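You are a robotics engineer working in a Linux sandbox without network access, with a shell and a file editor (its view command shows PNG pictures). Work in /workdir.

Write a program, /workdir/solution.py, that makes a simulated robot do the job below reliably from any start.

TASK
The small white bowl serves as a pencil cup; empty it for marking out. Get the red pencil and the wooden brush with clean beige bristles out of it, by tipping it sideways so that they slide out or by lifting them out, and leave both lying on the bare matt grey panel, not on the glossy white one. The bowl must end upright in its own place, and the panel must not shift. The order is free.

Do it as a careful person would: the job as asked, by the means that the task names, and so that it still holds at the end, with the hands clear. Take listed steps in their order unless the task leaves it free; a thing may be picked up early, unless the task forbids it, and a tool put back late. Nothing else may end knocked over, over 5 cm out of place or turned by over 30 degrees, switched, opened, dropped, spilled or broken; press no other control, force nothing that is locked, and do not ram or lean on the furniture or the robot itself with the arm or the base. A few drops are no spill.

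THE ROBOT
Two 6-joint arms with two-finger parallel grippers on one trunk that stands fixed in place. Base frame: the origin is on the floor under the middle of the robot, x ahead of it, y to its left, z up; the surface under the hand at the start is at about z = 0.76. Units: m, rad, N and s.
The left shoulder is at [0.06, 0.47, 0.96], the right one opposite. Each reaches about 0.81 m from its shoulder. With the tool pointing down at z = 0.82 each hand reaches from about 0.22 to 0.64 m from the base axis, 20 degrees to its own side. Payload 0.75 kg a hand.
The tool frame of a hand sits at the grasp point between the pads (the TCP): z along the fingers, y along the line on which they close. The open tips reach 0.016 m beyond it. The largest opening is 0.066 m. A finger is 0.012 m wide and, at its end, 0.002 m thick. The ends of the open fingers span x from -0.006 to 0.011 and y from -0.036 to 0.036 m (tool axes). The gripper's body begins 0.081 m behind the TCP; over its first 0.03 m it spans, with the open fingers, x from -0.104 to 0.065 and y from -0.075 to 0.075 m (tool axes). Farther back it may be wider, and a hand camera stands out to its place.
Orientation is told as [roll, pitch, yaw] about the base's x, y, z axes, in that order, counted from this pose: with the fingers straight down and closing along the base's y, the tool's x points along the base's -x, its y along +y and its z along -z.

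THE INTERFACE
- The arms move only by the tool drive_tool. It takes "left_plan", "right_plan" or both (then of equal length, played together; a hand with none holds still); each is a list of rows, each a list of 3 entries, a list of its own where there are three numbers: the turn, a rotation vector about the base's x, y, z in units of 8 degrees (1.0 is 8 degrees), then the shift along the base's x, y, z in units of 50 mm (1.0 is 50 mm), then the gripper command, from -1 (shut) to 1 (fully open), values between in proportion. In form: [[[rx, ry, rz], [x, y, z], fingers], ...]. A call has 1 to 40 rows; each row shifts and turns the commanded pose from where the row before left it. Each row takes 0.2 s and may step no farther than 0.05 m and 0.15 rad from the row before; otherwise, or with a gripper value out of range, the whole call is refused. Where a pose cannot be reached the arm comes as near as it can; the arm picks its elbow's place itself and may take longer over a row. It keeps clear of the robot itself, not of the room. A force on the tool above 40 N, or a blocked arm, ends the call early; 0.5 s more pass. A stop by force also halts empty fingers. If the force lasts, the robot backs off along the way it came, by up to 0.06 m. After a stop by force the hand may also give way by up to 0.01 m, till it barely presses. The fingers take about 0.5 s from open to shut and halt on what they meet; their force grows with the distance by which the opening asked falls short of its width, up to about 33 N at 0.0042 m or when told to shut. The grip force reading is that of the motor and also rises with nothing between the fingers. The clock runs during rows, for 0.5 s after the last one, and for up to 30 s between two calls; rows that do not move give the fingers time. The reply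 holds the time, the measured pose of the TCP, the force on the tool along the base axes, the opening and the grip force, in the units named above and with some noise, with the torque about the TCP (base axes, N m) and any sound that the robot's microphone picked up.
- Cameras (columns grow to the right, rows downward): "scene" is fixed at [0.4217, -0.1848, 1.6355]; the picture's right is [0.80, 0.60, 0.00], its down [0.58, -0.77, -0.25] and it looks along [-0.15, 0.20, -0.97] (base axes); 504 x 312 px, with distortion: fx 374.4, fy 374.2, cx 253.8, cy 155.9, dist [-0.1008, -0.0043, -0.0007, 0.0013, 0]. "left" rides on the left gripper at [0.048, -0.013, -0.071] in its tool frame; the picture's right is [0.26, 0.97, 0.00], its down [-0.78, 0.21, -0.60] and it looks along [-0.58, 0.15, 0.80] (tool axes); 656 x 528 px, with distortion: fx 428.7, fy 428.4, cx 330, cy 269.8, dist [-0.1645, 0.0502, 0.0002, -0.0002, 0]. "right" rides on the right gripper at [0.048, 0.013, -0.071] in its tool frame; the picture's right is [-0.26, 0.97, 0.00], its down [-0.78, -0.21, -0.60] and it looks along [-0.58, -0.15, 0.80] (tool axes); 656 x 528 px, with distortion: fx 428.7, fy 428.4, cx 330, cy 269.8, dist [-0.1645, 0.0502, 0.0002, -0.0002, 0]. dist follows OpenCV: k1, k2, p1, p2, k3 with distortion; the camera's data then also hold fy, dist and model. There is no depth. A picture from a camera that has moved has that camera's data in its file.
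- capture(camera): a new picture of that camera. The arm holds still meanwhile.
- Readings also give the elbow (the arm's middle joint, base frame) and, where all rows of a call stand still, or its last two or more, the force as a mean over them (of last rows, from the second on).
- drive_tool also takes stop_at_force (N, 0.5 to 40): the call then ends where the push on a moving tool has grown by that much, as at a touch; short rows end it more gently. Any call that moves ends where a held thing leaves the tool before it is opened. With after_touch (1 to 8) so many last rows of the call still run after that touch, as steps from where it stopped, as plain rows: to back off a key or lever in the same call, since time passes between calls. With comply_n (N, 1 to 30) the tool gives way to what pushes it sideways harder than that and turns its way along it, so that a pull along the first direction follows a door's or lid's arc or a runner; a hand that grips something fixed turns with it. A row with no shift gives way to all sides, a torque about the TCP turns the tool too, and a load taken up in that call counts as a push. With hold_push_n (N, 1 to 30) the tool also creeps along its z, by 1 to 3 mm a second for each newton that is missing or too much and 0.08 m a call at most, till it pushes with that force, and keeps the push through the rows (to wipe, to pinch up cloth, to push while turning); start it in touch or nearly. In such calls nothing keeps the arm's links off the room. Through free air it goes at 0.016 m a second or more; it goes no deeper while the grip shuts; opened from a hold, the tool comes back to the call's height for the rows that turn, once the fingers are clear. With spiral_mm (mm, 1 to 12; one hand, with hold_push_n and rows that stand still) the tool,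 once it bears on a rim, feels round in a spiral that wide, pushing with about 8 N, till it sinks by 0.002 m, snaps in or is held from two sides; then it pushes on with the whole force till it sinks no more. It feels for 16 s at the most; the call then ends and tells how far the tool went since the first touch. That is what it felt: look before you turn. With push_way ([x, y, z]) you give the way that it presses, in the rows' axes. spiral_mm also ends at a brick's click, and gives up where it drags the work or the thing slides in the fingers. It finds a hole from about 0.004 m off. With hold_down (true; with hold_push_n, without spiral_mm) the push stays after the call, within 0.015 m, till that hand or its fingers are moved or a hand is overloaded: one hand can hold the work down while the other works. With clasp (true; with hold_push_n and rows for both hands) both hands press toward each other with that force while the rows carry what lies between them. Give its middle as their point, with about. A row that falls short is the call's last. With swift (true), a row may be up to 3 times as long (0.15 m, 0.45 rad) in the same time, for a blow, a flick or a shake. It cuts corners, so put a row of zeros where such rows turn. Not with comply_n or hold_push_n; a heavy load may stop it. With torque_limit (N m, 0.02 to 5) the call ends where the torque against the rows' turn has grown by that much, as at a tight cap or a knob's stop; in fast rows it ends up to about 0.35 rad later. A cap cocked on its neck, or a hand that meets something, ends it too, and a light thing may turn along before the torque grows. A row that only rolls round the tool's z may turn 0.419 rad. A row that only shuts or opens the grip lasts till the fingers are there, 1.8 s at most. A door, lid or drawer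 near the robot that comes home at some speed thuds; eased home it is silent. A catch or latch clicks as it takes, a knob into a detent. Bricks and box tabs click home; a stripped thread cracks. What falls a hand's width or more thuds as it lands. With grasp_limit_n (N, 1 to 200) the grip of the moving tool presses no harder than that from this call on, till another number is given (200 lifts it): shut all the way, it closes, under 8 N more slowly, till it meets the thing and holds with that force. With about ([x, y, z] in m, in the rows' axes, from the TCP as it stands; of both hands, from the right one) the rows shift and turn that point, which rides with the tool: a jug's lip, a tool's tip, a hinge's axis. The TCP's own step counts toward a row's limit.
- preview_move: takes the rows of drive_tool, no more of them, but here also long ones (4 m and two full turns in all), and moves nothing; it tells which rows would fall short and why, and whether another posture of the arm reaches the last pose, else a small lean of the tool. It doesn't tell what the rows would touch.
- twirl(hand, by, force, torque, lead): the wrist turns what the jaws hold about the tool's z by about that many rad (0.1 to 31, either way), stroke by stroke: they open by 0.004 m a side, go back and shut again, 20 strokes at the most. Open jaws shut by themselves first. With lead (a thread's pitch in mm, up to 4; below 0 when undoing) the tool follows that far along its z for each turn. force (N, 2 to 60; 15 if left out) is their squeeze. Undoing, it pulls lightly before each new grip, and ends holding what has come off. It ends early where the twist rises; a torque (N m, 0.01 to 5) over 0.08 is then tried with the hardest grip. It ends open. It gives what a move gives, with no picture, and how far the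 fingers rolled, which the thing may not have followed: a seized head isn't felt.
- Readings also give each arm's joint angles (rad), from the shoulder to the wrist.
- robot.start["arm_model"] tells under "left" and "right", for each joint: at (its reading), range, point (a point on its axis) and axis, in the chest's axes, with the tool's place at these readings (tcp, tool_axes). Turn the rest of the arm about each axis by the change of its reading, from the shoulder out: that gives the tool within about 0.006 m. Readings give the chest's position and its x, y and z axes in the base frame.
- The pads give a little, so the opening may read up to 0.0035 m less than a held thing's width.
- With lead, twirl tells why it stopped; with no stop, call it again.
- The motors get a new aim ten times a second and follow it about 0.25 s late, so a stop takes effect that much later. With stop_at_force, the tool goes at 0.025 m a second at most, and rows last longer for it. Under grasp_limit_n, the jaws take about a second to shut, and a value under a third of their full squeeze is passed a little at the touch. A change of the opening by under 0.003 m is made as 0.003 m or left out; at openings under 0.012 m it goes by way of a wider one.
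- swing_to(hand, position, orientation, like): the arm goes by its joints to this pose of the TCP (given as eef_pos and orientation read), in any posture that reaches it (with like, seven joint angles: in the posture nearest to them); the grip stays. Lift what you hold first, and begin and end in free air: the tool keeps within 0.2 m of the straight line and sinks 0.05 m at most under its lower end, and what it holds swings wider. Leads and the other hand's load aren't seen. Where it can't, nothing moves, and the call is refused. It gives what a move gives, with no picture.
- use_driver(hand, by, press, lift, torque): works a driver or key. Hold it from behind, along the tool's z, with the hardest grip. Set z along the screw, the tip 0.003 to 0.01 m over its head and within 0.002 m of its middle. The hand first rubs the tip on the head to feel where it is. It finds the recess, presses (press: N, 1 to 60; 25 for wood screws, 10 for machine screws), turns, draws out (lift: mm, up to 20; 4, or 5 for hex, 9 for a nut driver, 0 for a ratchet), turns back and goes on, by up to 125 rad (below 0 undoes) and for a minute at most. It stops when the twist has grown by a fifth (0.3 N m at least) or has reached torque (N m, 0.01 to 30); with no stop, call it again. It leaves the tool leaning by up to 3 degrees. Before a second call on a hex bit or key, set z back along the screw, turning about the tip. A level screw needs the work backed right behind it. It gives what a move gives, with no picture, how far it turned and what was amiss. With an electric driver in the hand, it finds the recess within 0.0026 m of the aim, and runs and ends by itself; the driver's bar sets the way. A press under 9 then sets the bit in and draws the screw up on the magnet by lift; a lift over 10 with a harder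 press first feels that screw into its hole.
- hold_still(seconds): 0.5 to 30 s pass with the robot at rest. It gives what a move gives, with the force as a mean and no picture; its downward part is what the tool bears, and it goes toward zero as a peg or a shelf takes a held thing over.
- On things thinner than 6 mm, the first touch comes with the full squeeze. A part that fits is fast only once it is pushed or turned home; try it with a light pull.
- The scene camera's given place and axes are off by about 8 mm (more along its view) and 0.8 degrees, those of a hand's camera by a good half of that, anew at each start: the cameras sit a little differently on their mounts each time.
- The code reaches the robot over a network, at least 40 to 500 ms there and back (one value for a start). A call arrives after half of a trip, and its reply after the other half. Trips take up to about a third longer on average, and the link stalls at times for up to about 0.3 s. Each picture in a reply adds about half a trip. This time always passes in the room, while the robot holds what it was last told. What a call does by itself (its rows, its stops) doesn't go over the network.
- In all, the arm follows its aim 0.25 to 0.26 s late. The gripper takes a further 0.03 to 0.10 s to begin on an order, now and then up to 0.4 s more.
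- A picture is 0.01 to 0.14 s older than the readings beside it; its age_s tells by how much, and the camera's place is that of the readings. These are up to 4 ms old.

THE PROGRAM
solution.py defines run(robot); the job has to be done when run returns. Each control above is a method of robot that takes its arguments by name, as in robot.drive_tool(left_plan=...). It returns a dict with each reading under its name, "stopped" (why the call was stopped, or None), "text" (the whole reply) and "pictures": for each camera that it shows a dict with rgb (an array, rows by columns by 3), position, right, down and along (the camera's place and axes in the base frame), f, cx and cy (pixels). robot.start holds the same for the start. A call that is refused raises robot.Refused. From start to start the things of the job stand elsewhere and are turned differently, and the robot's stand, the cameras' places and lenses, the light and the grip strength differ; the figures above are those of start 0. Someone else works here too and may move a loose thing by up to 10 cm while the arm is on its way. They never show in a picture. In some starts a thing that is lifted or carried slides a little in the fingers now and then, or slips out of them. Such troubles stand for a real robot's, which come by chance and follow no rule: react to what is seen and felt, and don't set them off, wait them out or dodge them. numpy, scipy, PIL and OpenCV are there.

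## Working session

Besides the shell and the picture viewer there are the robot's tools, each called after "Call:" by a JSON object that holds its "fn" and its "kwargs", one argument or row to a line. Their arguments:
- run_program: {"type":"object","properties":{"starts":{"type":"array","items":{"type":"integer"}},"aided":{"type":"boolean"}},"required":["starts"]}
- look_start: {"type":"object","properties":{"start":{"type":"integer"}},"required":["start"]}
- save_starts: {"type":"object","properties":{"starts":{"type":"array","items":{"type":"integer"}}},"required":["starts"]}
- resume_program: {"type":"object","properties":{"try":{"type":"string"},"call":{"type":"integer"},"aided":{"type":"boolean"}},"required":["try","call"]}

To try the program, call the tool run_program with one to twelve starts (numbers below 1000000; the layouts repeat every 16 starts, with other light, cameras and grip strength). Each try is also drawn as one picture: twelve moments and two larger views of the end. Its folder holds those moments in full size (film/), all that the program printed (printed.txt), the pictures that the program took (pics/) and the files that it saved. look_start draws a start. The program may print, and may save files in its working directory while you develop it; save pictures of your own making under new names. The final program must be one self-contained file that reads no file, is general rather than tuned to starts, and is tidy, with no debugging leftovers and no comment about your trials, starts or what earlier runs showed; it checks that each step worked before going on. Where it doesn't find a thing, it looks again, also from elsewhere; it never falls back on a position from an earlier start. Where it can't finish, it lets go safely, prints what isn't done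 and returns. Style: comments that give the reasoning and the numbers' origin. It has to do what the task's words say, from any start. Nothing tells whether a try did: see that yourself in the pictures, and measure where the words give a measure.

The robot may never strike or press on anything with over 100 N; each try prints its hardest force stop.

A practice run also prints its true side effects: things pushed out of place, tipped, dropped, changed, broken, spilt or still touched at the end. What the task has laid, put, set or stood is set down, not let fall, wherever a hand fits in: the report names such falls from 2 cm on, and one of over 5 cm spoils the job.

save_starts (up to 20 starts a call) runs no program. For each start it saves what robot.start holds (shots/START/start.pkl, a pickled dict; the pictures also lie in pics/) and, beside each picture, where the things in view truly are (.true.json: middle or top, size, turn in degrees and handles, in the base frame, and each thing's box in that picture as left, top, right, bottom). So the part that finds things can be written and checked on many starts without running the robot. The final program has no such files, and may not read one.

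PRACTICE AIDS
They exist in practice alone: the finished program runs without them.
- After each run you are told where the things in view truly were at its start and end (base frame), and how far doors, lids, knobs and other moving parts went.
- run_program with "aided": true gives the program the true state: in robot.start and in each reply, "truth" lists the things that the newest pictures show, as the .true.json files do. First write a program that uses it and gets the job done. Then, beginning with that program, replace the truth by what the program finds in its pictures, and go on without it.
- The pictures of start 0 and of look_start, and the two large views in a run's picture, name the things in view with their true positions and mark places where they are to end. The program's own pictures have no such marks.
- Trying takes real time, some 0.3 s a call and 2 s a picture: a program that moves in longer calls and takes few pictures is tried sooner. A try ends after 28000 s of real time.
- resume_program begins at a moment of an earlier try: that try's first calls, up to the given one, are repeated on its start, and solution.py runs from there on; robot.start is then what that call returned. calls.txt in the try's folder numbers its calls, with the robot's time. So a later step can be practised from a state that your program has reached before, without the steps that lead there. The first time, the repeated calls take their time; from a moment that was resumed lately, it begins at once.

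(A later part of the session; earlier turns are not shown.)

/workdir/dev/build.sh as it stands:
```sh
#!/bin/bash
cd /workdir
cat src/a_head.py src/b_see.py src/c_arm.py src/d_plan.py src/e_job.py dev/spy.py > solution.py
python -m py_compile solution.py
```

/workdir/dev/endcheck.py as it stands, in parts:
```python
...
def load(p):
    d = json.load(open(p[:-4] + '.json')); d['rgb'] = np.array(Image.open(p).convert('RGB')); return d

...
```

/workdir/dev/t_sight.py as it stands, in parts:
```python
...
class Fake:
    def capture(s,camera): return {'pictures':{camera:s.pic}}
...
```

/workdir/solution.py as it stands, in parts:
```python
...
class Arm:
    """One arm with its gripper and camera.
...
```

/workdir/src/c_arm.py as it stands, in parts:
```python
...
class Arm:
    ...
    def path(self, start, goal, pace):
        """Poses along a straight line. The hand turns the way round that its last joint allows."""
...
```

```bash
cd /workdir; cat > dev/slides.py <<'EOF'
import sys,pickle,glob,re,os
import numpy as np
from scipy.spatial.transform import Rotation
FD=np.diag([-1.,1,-1])
def rel(rep,side,t):
    tcp=np.array(rep[side+'_eef_pos']); ax=Rotation.from_euler('xyz',rep[side+'_orientation']).as_matrix()@FD
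    c=np.array(t['centre']); return (c-tcp), ax
for pat in sys.argv[1:]:
  for r in sorted(glob.glob(f'runs/{pat}*')):
    if not os.path.exists(r+'/log.pkl'): continue
    start,log=pickle.load(open(r+'/log.pkl','rb')); seq=[]; out=[]
    def flush():
        global seq
        if len(seq)>1:
            nm=seq[0][0]; out.append(nm[:5]+' '+' '.join(f'{a:.0f},{b:.0f},{p:.0f}' for _,a,b,p in seq[:1])+' | '+' '.join(f'{a-seq[0][1]:.0f},{b-seq[0][2]:.0f},{p-seq[0][3]:.0f}' for _,a,b,p in seq[1:]))
        seq=[]
    for i,(name,k,rep) in enumerate(log):
        if not isinstance(rep,dict) or name!='drive_tool': continue
        side='left' if 'left_plan' in k else 'right'
        if k[side+'_plan'][-1][2]>-0.99: flush(); continue
        tcp=np.array(rep[side+'_eef_pos']); ax=Rotation.from_euler('xyz',rep[side+'_orientation']).as_matrix()@FD
        ts=[t for t in rep.get('truth',[]) if t['name'] in('pencil','paint brush') and 'centre' in t]
        if not ts: continue
        if seq: ts=[t for t in ts if t['name']==seq[0][0]]
        else:
            w=rep[side+'_grip_width']; ts=[t for t in ts if (t['name']=='pencil')==(w<0.0075)]
        if not ts: continue
        t=ts[0]; loc=(np.array(t['centre'])-tcp)@ax*1e3
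        yaw=np.radians(t['yaw']); tl=np.radians(t.get('tilt',0))
        best=None
        for sg in (1,-1):
            a=np.array([np.cos(yaw)*np.cos(tl),np.sin(yaw)*np.cos(tl),sg*np.sin(tl)])@ax
            p=np.degrees(np.arctan(a[2]/a[0]))
            sc=abs(p-seq[-1][3]) if seq else (0 if sg==-1 else 1)
            if best is None or sc<best[0]: best=(sc,p)
        seq.append((t['name'],loc[0],loc[2],best[1]))
        if rep['stopped']: flush(); out[-1:] = [o+' STOP' for o in out[-1:]]
    flush()
    for o in out: print(r[5:],o)
EOF
python3 dev/slides.py 010 011 012 013 014 015 016 017 018 019 020 | cut -c1-150
```

```text
010_start10 penci -3,6,-9 | -1,-0,0 -2,2,11 -1,2,10 -1,2,12 -1,2,10 -0,1,11
010_start10 paint 11,8,-14 | -1,-0,-0 -1,-1,-1 -1,-1,-1 -1,-1,-1 -0,-1,-1 -1,-0,-1
010_start10 paint 11,16,1 | -1,1,-1 -5,2,0 -4,2,1 -3,2,0 -3,2,2 -3,2,3
010_start11 paint -12,11,-5 | -0,0,0 -0,-3,-1 -0,-2,-1 -0,-2,-0 0,-2,0 -0,-2,-0
010_start11 penci -16,9,3 | 0,0,1 1,-2,9 1,-2,10 -0,-2,10 0,-2,10 0,-2,10
010_start4 paint -33,34,-31 | -0,-0,-0 3,4,-5 4,5,-4 4,5,-4 4,4,-4 3,5,-4
010_start4 penci -39,35,-35 | -0,1,-0 2,2,-8 2,3,-8 2,2,-9 2,2,-9 2,3,-9
010_start5 paint -38,18,-17 | -1,-0,1 2,1,-2 1,1,-2 1,1,-2 2,1,-3 1,1,-2
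010_start5 penci -50,26,-24 | -1,-0,-0 2,3,14 1,4,13 1,4,13 1,4,13 2,4,13
010_start6 paint -34,23,-23 | -0,-1,0 0,-4,3 1,-3,3 0,-3,3 1,-3,3 0,-3,2
010_start6 penci -23,23,-2 | 0,-1,0 -5,-14,19 -2,-13,19 -2,-14,20 -1,-13,20 -1,-14,18
010_start7 paint -38,19,-19 | -0,47,-7 STOP
010_start7 penci -28,22,-7 | 0,0,1 -1,-3,10 -2,-3,11 -1,-3,11 -2,-3,11 -1,-3,11
010_start7 paint -32,14,-14 | 1,2,-2 -0,1,-6 -0,2,-6 -1,1,-5 -0,2,-5 -0,1,-5
010_start8 paint -35,20,-19 | 0,-1,-0 0,-4,-2 -0,-4,-2 0,-3,-2 -0,-4,-2 -0,-4,-3
010_start8 penci -38,9,-9 | -0,-1,-0 0,-4,-9 0,-4,-10 0,-4,-9 -0,-3,-10 0,-4,-10
010_start9 paint -45,16,-12 | -0,-1,-0 0,-3,-1 0,-2,-1 0,-3,-1 0,-3,-1 1,-3,-1
010_start9 penci 5,3,-20 | 1,-0,0 1,-3,-14 1,-3,-13 1,-2,-14 0,-2,-13 1,-3,-14
011_start12 paint -44,23,-19 | 6,20,-16 7,21,-18 5,19,-15 2,13,-7 0,10,-3 -1,9,-1
011_start12 penci -46,16,-18 | 0,-1,0 -0,-1,-10 -1,-1,-10 -0,-0,-11 -0,-1,-11 -0,-0,-11
011_start13 paint -22,12,-2 | 0,-0,0 10,-3,2 10,-2,1 9,-2,1 10,-2,1 10,-2,2
011_start13 penci -30,8,6 | -1,0,-1 9,-1,9 9,-1,10 10,-1,10 9,-1,11 9,-1,10
011_start14 paint -16,16,-5 | 0,0,-0 -1,-3,0 -1,-3,-0 -1,-3,-0 -1,-3,-1 -1,-3,0
011_start14 penci -20,12,2 | -0,-1,-1 -1,-5,12 -1,-4,12 -2,-5,14 -1,-5,13 -2,-4,13
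011_start15 paint -29,28,-28 | 3,48,-9 STOP
011_start15 paint -27,27,-28 | -8,46,-1 STOP
011_start15 paint -21,18,-12 | -0,-1,1 1,4,2 0,4,2 -0,4,3 -0,4,3 -0,3,2
011_start15 paint -11,7,2 | 0,-1,-0 -2,2,1 -2,2,0 -2,2,2 -2,2,2 -2,2,2
011_start15 penci -35,24,-83 | 0,1,1 1,0,128 0,1,128 1,1,128 -0,1,129 1,1,127
011_start16 paint -31,23,-23 | 6,13,-13 7,7,-9 8,7,-9 7,5,-5 5,-0,3 5,-0,3
011_start16 penci -43,35,-35 | 0,-0,-0 2,-9,-15 3,-9,-16 3,-9,-16 3,-10,-15 3,-10,-16
011_start17 paint -18,6,-1 | 1,-0,-1 3,2,2 3,2,2 3,2,1 3,2,1 2,2,2
011_start17 penci -24,3,8 | 0,-1,1 4,2,8 3,2,7 3,2,9 3,2,7 3,2,8
011_start18 penci -9,2,-7 | 1,0,0 -5,8,6 -6,7,5 -6,8,5 -5,8,6 -6,8,5
011_start18 paint -9,2,-14 | 1,-0,-0 -4,9,-2 -5,9,-1 -5,8,0 -6,9,0 -6,9,-1
011_start19 paint -12,11,-5 | -1,1,-1 -2,-2,-2 0,-2,-1 0,-2,-1 -1,-2,-1 -0,-2,-0
011_start19 penci -15,12,2 | -1,-0,0 -3,-3,11 -3,-3,12 -3,-3,12 -3,-2,12 -3,-2,12
011_start23 paint -37,21,-20 | 0,-0,0 0,3,-6 0,3,-6 0,2,-6 -0,3,-6 0,2,-6
011_start23 penci -40,12,-17 | -0,1,-0 -0,-1,-11 -1,-2,-11 -1,-1,-11 -1,-1,-12 -1,-2,-11
011_start26 penci -16,1,-8 | 0,1,0 -1,2,-8 -1,2,-8 0,2,-8 -0,1,-9 0,2,-8
011_start26 paint -10,5,-12 | 0,1,0 -2,2,7 -0,2,7 -1,2,7 0,2,7 -0,3,8
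011_start27 paint -17,12,-4 | -1,-1,-0 -1,-3,1 -1,-2,1 -1,-2,2 -0,-2,1 -0,-2,2
011_start27 penci -19,10,3 | 0,0,0 0,-1,35 -0,-1,36 -1,-0,36 1,-0,37 -0,-1,36
011_start3 paint -7,10,-4 | 0,0,-1 -2,-1,-7 -2,-2,-7 -2,-2,-7 -2,-2,-7 -3,-3,-4
011_start3 penci -14,7,5 | -1,1,0 -3,-2,16 -4,-3,16 -4,-2,16 -3,-2,16 -3,-2,16
012_start1 paint -17,8,-2 | -1,-0,0 3,2,-1 3,3,-1 1,1,1 -0,1,-0 -1,-0,-0 -1,0,-0 -0,0,-0
012_start1 penci -25,3,26 | 0,0,0 3,2,13 3,3,13 3,2,13 3,3,13 3,3,13
012_start1 paint -19,7,-3 | 0,-1,0 3,1,0 2,2,0 2,1,0 2,1,1 3,1,1
012_start4 paint -33,33,-33 | -1,-0,1 2,2,-0 2,3,-0 1,5,-4 2,3,-4 2,4,-4 1,1,-1 -1,-1,2
012_start4 paint -39,36,-31 | -0,0,0 3,4,-3 5,6,-4 5,6,-5 5,6,-5 5,6,-5
012_start4 penci -37,31,-33 | 10,17,-16 12,19,-17 12,18,-16 8,13,-20 7,12,-21 3,8,-19
012_start6 penci -21,21,-11 | 0,-0,0 -6,-12,-11 -5,-11,-11 -3,-5,-17 -0,-0,2 0,1,3 -0,1,3 -1,1,4
012_start6 penci -40,26,-51 | 3,75,-0
012_start6 penci -37,22,-54 | 0,0,-1 1,-4,-12 1,-5,10 0,-5,11 1,-6,10 1,-5,11
012_start6 paint -12,22,-16 | 1,0,0 -4,-14,-1 -2,-13,3 -2,-14,4 -2,-13,4 -2,-13,4
012_start9 paint -45,16,-12 | -7,48,-8 STOP
012_start9 penci -48,15,-13 | -1,-0,-0 1,-1,-41 0,-2,-41 0,-1,-41 1,-2,-42 1,-1,-42
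012_start9 paint 8,3,-17 | -0,-1,-0 -2,-3,-2 -1,-3,-2 -3,-2,-3 -2,-2,-1 -3,-2,-3
013_start0 paint -26,26,-28 | 0,-0,0 1,1,-2
013_start0 penci 39,55,-48 | 13,30,-0
013_start0 paint 0,13,-34 | -0,-0,1 5,-4,2 5,-5,2 5,-5,3 6,-5,2 5,-4,2
013_start0 penci 20,4,-7 | -0,0,1 -1,2,-2 -2,3,-2 -2,2,-2 -2,3,-2 -1,2,-2
013_start0 penci -23,14,22 | -1,-0,-0 3,-1,1 4,-2,1 3,-1,2 3,-2,2 4,-2,2
013_start10 penci -20,8,-5 | -0,-0,1 -1,2,11
013_start10 penci -6,83,13 | 4,31,-0
013_start10 penci 9,8,10 | -1,0,0 -1,3,7 -0,3,7 0,2,7 -0,3,6 -0,2,6
013_start10 paint -39,34,-33 | 10,19,-14 13,19,-16 12,18,-15 8,14,-9 5,10,-4 5,9,-3
013_start13 paint -22,11,-2 | -1,-1,-0 8,-2,2
013_start13 penci -78,70,51 | 4,33,-0
013_start13 penci -31,7,7 | 0,-0,-0 7,-1,12 8,-0,13 8,-1,13 7,-0,13 7,-0,13
013_start2 penci -12,3,-9 | 1,-0,1 3,3,6
013_start2 penci 4,66,-62 | -0,29,-0
013_start2 penci -4,7,-67 | -0,-0,0 -6,6,-3 -7,6,-4 -7,6,-4 -8,6,-4 -8,6,-4
013_start2 paint -51,30,-23 | -1,-1,0 1,-0,-3 2,-0,-3 2,-0,-3 2,-1,-3 2,-1,-3
013_start2 paint 8,12,-1 | -1,-0,-0 -9,1,-2 -9,1,-3 -9,0,-2 -9,0,-1 -9,0,-3
013_start5 paint -36,19,-16 | -0,-1,-0 0,-1,-1
013_start5 penci 123,27,-44 | 11,34,0
013_start5 penci -42,16,-19 | -0,0,1 1,2,10 1,1,11 1,2,11 1,2,10 1,2,10
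013_start5 paint -6,13,-17 | 0,-1,0 -7,11,-5 -9,11,-4 -9,11,-5 -9,10,-5 -10,11,-6
013_start8 paint -37,21,-18 | 0,-1,1 -1,-4,4
013_start8 penci 15,58,-41 | 10,33,0
013_start8 penci -35,18,-22 | -1,-0,1 -1,-4,-10 -1,-3,-10 -1,-3,-11 -1,-4,-11 -1,-4,-10
013_start8 paint -12,8,-10 | 0,0,-0 0,-1,0 0,-1,1 0,-1,0 -0,-1,-1 0,-1,-0
014_start0 paint -26,24,-27 | 3,41,-5 STOP
014_start0 penci -44,24,-25 | -1,-1,-4 3,-8,-23 3,-8,-23 4,-8,-24 4,-7,-25 4,-8,-24
014_start0 paint -38,38,-38 | 1,-0,0 2,-8,-0 3,-8,-0 3,-8,-0 3,-8,0 3,-8,0
014_start13 penci -29,8,6 | -0,1,0 8,-1,10
014_start13 penci -24,106,-55 | 0,33,-0
014_start13 paint -24,12,-2 | -1,-1,0 9,-3,3 9,-2,3 9,-2,4 9,-2,2 9,-2,3
014_start13 penci 4,13,-72 | -0,-0,-1 2,-1,-7 1,1,-7 1,0,-6 2,-0,-7 1,0,-6
014_start14 paint -19,16,-6 | -0,1,-3 1,-2,-4
014_start14 penci -88,77,15 | 4,31,-0
014_start14 penci -17,14,-8 | -1,-1,-0 -0,-4,2 -1,-5,3 -1,-5,3 -1,-4,3 -2,-5,3
015_start11 penci -16,5,-0 | 0,0,0 -1,-2,-6
015_start11 penci -13,67,9 | -6,25,0
015_start11 paint -16,11,-5 | 0,-1,0 1,-3,-4 1,-3,-3 0,-3,-3 1,-2,-1 0,-3,-4
015_start11 penci 5,5,2 | 0,-0,-1 1,-1,2 1,-0,2 1,-1,2 1,-1,1 1,-1,2
015_start13 paint -24,12,-1 | -0,-1,0 7,-2,2
015_start13 penci -79,69,51 | 4,33,0
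015_start13 penci -30,11,5 | -1,-0,22 11,1,36 10,1,35 10,1,36 10,1,36 10,0,36
015_start14 paint -21,16,-6 | 0,-1,1 -1,-4,1
015_start14 penci -91,77,15 | 3,31,0
015_start14 penci -17,9,-10 | -1,-1,8 -1,-5,21 -1,-5,21 -1,-4,20 -1,-5,21 -1,-5,21
015_start14 paint -0,5,12 | 4,13,-10 9,16,-10 9,16,-22 9,14,-38 8,13,-43 8,13,-44
015_start3 paint -11,9,-4 | -2,-0,0 -3,-1,2
015_start3 penci -63,70,19 | 1,33,0
015_start3 paint 2,8,-11 | 0,1,0 -1,2,0 -1,2,0 -0,5,-0 -1,6,1 -0,5,-0
015_start3 penci -13,11,1 | -1,1,0 -3,1,38 -2,2,39 -3,2,40 -3,2,39 -3,1,39
016_start12 penci -23,3,-4 | 0,-0,1 2,4,9
016_start12 penci -13,58,-81 | 3,38,-0
016_start12 paint -42,21,-20 | 1,-0,1 -0,-1,-1 0,-1,-1 1,-1,-1 -0,-1,-1 -0,-1,-1
016_start12 penci -11,10,49 | 0,0,-0 0,-0,-0 -0,0,-0 -0,0,1 0,0,-1 0,-0,-0
016_start13 paint -22,11,-3 | -1,-1,0 8,-2,2
016_start13 penci -77,70,50 | 3,32,-0
016_start13 penci -30,10,6 | 0,-1,0 11,-2,10 11,-1,9 11,-1,11 11,-1,11 11,-1,10
016_start13 paint 51,14,3 | 0,-0,-0 -4,1,-1 -5,1,0 -4,1,0 -4,1,1 -4,1,0
016_start14 paint -21,15,-6 | 6,15,-7 7,8,-28
016_start14 penci -87,75,14 | 4,32,-0
016_start14 penci -22,15,-1 | 1,0,0 0,-4,11 -0,-4,10 -0,-4,10 -1,-4,10 -1,-4,10
016_start14 paint 9,0,9 | 0,-1,0 6,2,-45 6,3,-42 7,3,-42 7,3,-42 7,3,-42 7,3,-43
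016_start4 paint -35,31,-31 | 56,54,-6 STOP
016_start4 penci -37,32,-34 | -0,-1,0 2,2,-8 2,1,-7 2,1,-8 2,1,-9 2,2,-9
016_start4 paint 6,11,-44 | 1,0,-0 2,-1,52 3,-1,52 2,-1,52 2,-1,52 2,-1,52
016_start4 paint -18,15,-0 | -1,0,0 1,-1,-1 1,-1,-1 1,-2,-1 0,-2,-0 1,-1,-2
017_start1 paint -17,8,-2 | -0,-1,0 3,2,1 2,1,2 3,1,2 3,2,2 3,2,2
017_start1 penci -20,3,7 | 0,-0,1 4,2,8
017_start1 penci -20,105,55 | 1,30,-1
017_start1 penci 0,11,63 | 1,-1,-1 2,0,-1 1,0,-0 1,0,0 1,-0,-0 0,0,-0
017_start11 penci -19,3,5 | -1,-0,1 0,-2,10 0,-3,10 -0,-2,11 -0,-2,12 0,-2,11
017_start11 paint -13,10,-5 | 0,0,0 -0,-2,-6
017_start11 penci -7,111,-57 | 6,31,-1
017_start11 penci 3,12,-55 | -0,0,-1 1,-1,-1 1,-0,-1 0,1,-0 0,0,-0 0,1,-0
017_start11 paint 5,13,2 | 0,-1,-0 -1,-1,-1 -1,-1,-1 -1,0,-0 -1,-1,-1 -1,-1,0
017_start14 paint -20,16,-6 | 19,35,8 STOP
017_start14 penci -23,12,20 | -0,3,-1 0,-2,17 -1,-1,17 -0,1,18 -1,1,18 -0,-1,17
017_start14 paint 20,14,1 | 1,-0,-0 -6,-6,1 -7,-7,-0
017_start14 penci 4,104,53 | 1,32,-0
017_start14 paint -6,15,-3 | 0,-1,-1 -0,-0,-2 -1,0,-2 -1,1,-2 -2,1,-2 -1,1,-2
017_start2 penci -12,3,-6 | 1,0,-1 -5,8,8 -5,8,8 -6,8,7 -6,8,8 -6,8,8
017_start2 paint -35,23,-28 | 1,0,-0 1,1,-3
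017_start2 penci -47,128,-31 | 13,33,-0
017_start2 paint -1,12,-3 | 0,0,-0 -6,1,0 -7,0,-0 -7,1,-0 -7,1,-0 -7,1,0
017_start6 penci -22,22,7 | -0,-0,0 -5,-12,20 -4,-12,21 -4,-12,22 -4,-12,21 -3,-12,22
017_start6 paint -19,24,-17 | 0,0,0 -6,-10,3
017_start6 penci -9,117,6 | 11,30,-1
017_start6 paint -18,13,8 | -1,-0,0 -1,-1,0 0,-1,1 -0,-1,2 1,-1,2 1,-1,1
017_start8 paint -35,22,-18 | -0,-0,-0 -1,-4,2 -1,-3,2 -1,-4,1 -1,-4,1 -1,-3,1
017_start8 penci -37,10,-35 | -0,-0,-0 -0,-4,-16
017_start8 penci -24,101,-62 | 1,36,-0
017_start8 penci 2,11,13 | 0,1,0 1,1,-2 0,-0,-2 1,1,-1 1,0,-1 1,1,-2
018_start1 paint -17,7,-3 | 0,-1,0 3,2,0 2,3,0 2,2,1 3,2,1 2,2,0
018_start1 penci -23,1,19 | 1,0,1 4,2,12
018_start1 penci -23,102,69 | 1,31,-1
018_start1 penci -3,11,85 | 1,0,-0 0,0,-1 1,0,-0 -0,0,-0 0,0,0 -0,0,0
018_start11 penci -16,10,3 | 0,0,0 1,-3,8 -0,-3,9 0,-2,9 1,-2,10 0,-2,9
018_start11 paint -14,11,-5 | -0,-1,0 -1,-3,-4
018_start11 penci -7,111,88 | 5,31,-1
018_start11 paint 4,14,3 | 1,-1,-1 0,-1,-1 -0,-0,-1 1,-0,-1 0,-1,-1 0,-0,-2
018_start14 paint -20,16,-5 | 21,36,8 STOP
018_start14 penci -24,15,1 | -0,-1,0 -0,-5,10 -1,-5,10 -1,-4,10 -1,-5,11 -1,-4,11
018_start14 paint 20,14,1 | 0,0,1 -14,-4,1 -14,-5,-1
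018_start14 penci 6,105,57 | 1,34,0
018_start14 paint -5,16,-4 | 1,-0,-1 2,-0,0 1,0,0 1,0,1 1,0,1 1,-0,1
018_start8 paint -36,21,-18 | -0,-0,0 0,-4,2 -0,-4,2 -0,-3,2 -1,-4,2 -0,-3,2
018_start8 penci -36,13,-12 | -0,-1,-14 -1,-5,-29
018_start8 penci -23,103,-44 | -1,31,0
018_start8 penci 4,18,35 | 1,-1,-0 1,-0,-2 0,-1,-1 -0,-1,-1 0,-0,-1 1,-0,-0
019_start1 penci -24,5,7 | 0,-1,0 2,1,8 3,3,8 3,2,8 2,2,8 2,2,8
019_start1 paint -20,6,-1 | -0,-0,0 3,2,0 2,2,1 2,2,0 3,2,0 2,2,0
019_start13 penci -31,8,7 | 0,-0,0 10,3,34 10,3,35
019_start13 penci 7,13,21 | -1,-0,1 -1,-0,0 -1,0,1 -1,-0,1 -1,1,0 -1,-0,0
019_start13 paint -21,14,-8 | 0,-0,0 13,-3,1 17,-3,1 17,-3,2 17,-2,2 18,-2,-0 18,-3,1
019_start4 paint -34,34,-31 | 1,0,-0 6,7,-7 5,4,-3
019_start4 paint -1,13,-0 | -0,0,0 0,3,-1 1,3,-1 -0,3,-1 0,3,-1 -0,3,-1
019_start4 penci -35,37,-34 | 0,1,-0 2,2,-8 3,2,-8 3,2,-10 2,2,-8 3,2,-9
019_start8 paint -36,20,-18 | 0,-1,-0 -1,-4,-2 0,-4,-1 STOP
019_start8 paint -1,16,1 | -0,-0,-1 0,-1,-1 1,0,-1 -0,-0,-0 -0,-0,-0 -0,-0,0
019_start8 penci -36,12,-22 | -0,-0,-0 -1,-4,-14 -2,-6,-14 -2,-5,-14 -2,-5,-15 -2,-5,-15
020_start1 paint -19,6,-2 | 0,-0,0 3,1,2 2,2,2 2,2,2 2,2,1 2,2,1
020_start1 penci -20,4,7 | 1,-1,0 3,2,7 3,2,7 3,3,7 3,2,8 3,2,8
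020_start8 paint -35,20,-18 | -0,-0,-0 -0,-4,-3 -1,-3,-3
020_start8 paint 20,16,-1 | -0,-0,-0 -0,1,2 0,1,1 0,0,1 0,-0,1 0,0,1
020_start8 penci 19,3,-17 | 0,-0,-0 -0,-4,-9 -1,-4,-9 -1,-3,-9 -1,-3,-10 -0,-3,-10
```

```bash
cd /workdir; cat > dev/slides.py <<'EOF'
import sys,pickle,glob,re,os
import numpy as np
from scipy.spatial.transform import Rotation
FD=np.diag([-1.,1,-1])
def true_axis(t):
    L=t['size'][0]; f,top=t['foot_top_z']; th=0.007 if t['name']=='pencil' else 0.008
    r=0
    for _ in range(4): r=np.arcsin(np.clip((top-f-th*np.cos(r)*(0.75 if t['name']=='pencil' else 0.9))/L,0,1))
    return np.radians(t['yaw']),r
if __name__=='__main__':
 for pat in sys.argv[1:]:
  for r in sorted(glob.glob(f'runs/{pat}*')):
    if not os.path.exists(r+'/log.pkl'): continue
    start,log=pickle.load(open(r+'/log.pkl','rb')); seq=[]; out=[]
    def flush():
        global seq
        if len(seq)>1 and abs(seq[0][2])<45 and (abs(seq[1][2]-seq[0][2])>5 or max(abs(s[3]-seq[0][3]) for s in seq)>8):
            nm=seq[0][0]; out.append(nm[:5]+' '+' '.join(f'{a:.0f},{b:.0f},{p:.0f} foot{f:.0f}' for _,a,b,p,f in seq[:1])+' | '+'  '.join(f'{a-seq[0][1]:.0f},{b-seq[0][2]:.0f},{p-seq[0][3]:.0f} f{f:.0f}' for _,a,b,p,f in seq[1:]))
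        seq=[]
    for i,(name,k,rep) in enumerate(log):
        if not isinstance(rep,dict) or name!='drive_tool': continue
        side='left' if 'left_plan' in k else 'right'
        if k[side+'_plan'][-1][2]>-0.99: flush(); continue
        tcp=np.array(rep[side+'_eef_pos']); ax=Rotation.from_euler('xyz',rep[side+'_orientation']).as_matrix()@FD
        ts=[t for t in rep.get('truth',[]) if t['name'] in('pencil','paint brush') and 'centre' in t]
        if not ts: continue
        if seq: ts=[t for t in ts if t['name']==seq[0][0]]
        else:
            w=rep[side+'_grip_width']; ts=[t for t in ts if (t['name']=='pencil')==(w<0.0075)]
        if not ts: continue
        t=ts[0]; loc=(np.array(t['centre'])-tcp)@ax*1e3
        yaw,tl=true_axis(t)
        a=np.array([np.cos(yaw)*np.cos(tl),np.sin(yaw)*np.cos(tl),-np.sin(tl)])@ax
        p=np.degrees(np.arctan(a[2]/a[0]))
        seq.append((t['name'],loc[0],loc[2],p,(t['foot_top_z'][0]-0.76)*1e3))
        if rep['stopped']: seq=[]
    flush()
    for o in out: print(r[5:],o)
EOF
python3 dev/slides.py 008 009 010 011 012 013 014 015 016 017 018 019 020 | cut -c1-190
```

```text
009_start0 penci 24,0,-9 foot18 | 4,15,-12 f34  3,17,-49 f22  4,17,-50 f58
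009_start6 penci -16,16,-16 foot19 | 2,2,-11 f77  -4,-9,15 f99  -2,-9,16 f42  -2,-9,16 f24  -2,-9,14 f22  -2,-10,13 f23
010_start6 penci -23,23,-12 foot18 | 0,-1,-0 f59  -5,-14,9 f106  -2,-13,10 f47  -2,-14,10 f30  -1,-13,10 f19  -1,-14,9 f17
011_start12 paint -44,23,-20 foot18 | 6,20,-16 f24  7,21,-18 f49  5,19,-14 f7  2,13,-7 f7  0,10,-3 f7  -1,9,-0 f8
011_start16 paint -31,23,-23 foot17 | 6,13,-13 f31  7,7,-9 f64  8,7,-9 f11  7,5,-5 f7  5,-0,3 f7  5,-0,3 f7
012_start4 penci -37,31,-32 foot13 | 10,17,-18 f36  12,19,-18 f52  12,18,-17 f6  8,13,-9 f5  7,12,-8 f5  3,8,-2 f7
012_start6 penci -40,26,-21 foot18 | 3,75,-0 f18
013_start10 paint -39,34,-34 foot16 | 10,19,-13 f33  13,19,-15 f54  12,18,-14 f7  8,14,-9 f7  5,10,-4 f8  5,9,-2 f7
013_start5 penci 123,27,-40 foot18 | 11,34,0 f18
014_start13 penci 4,13,13 foot0 | -0,-0,-0 f63  2,-1,-10 f110  1,1,-9 f42  1,0,-8 f26  2,-0,-9 f19  1,0,-8 f12
015_start14 paint -0,5,13 foot14 | 4,13,-10 f69  9,16,-9 f43  9,16,-22 f7  9,14,-38 f7  8,13,-43 f7  8,13,-45 f8
015_start3 penci -13,11,-1 foot18 | -1,1,-0 f63  -3,1,5 f98  -2,2,8 f37  -3,2,9 f19  -3,2,9 f11  -3,1,8 f6
016_start14 paint -21,15,-5 foot18 | 6,15,-7 f54  7,8,26 f49
016_start14 paint 9,0,9 foot13 | 0,-1,1 f70  6,2,-45 f103  6,3,-42 f41  7,3,-42 f22  7,3,-42 f12  7,3,-42 f11  7,3,-42 f17
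016_start4 paint 6,11,-45 foot-1 | 1,0,-0 f68  2,-1,52 f99  3,-1,52 f40  2,-1,52 f25  2,-1,52 f18  2,-1,53 f14
017_start14 penci -23,12,-1 foot18 | -0,3,-5 f62  0,-2,5 f94  -1,-1,5 f37  -0,1,9 f13  -1,1,9 f6  -0,-1,6 f6
017_start6 penci -22,22,-12 foot17 | -0,-0,-0 f55  -5,-12,6 f109  -4,-12,7 f50  -4,-12,9 f29  -4,-12,7 f25  -3,-12,7 f20
```

```bash
cd /workdir; cp -r src src_v1; cat > dev/probe.py <<'EOF'

# ======================= development only: pictures of the held stick
_move, _take = Arm.move, take
_held = []
def _snap(arm, tag):
    r = arm.robot.capture(camera=arm.side)
    _held.append(dict(tag=tag, side=arm.side, pic=r['pictures'][arm.side], truth=r.get('truth'), hold=_probe['hold'].stick, shift=arm.mount_shift,
                      mount=arm.mount, mount_axes=arm.mount_axes, tcp=arm.tcp, axes=arm.axes, rtcp=arm.read_tcp, raxes=arm.read_axes, width=arm.grip_width))
    h = _held[-1]; s = h.pop('hold'); h['hold'] = (s.kind.name, s.middle, s.axis)
    pickle.dump(_held, open('held.pkl', 'wb'))
_probe = dict(hold=None, n=9)
def take(hold, stick, panel):
    h = _take(hold, stick, panel); _probe.update(hold=h, n=0); _snap(h.arm, 0); return h
def _mv(self, *a, **k):
    _move(self, *a, **k)
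    if self.holding and _probe['n'] < 2:
        _probe['n'] += 1; _snap(self, _probe['n'])
Arm.move = _mv
EOF
dev/build.sh; cat dev/probe.py >> solution.py; python -m py_compile solution.py
```

```text
(no output)
```

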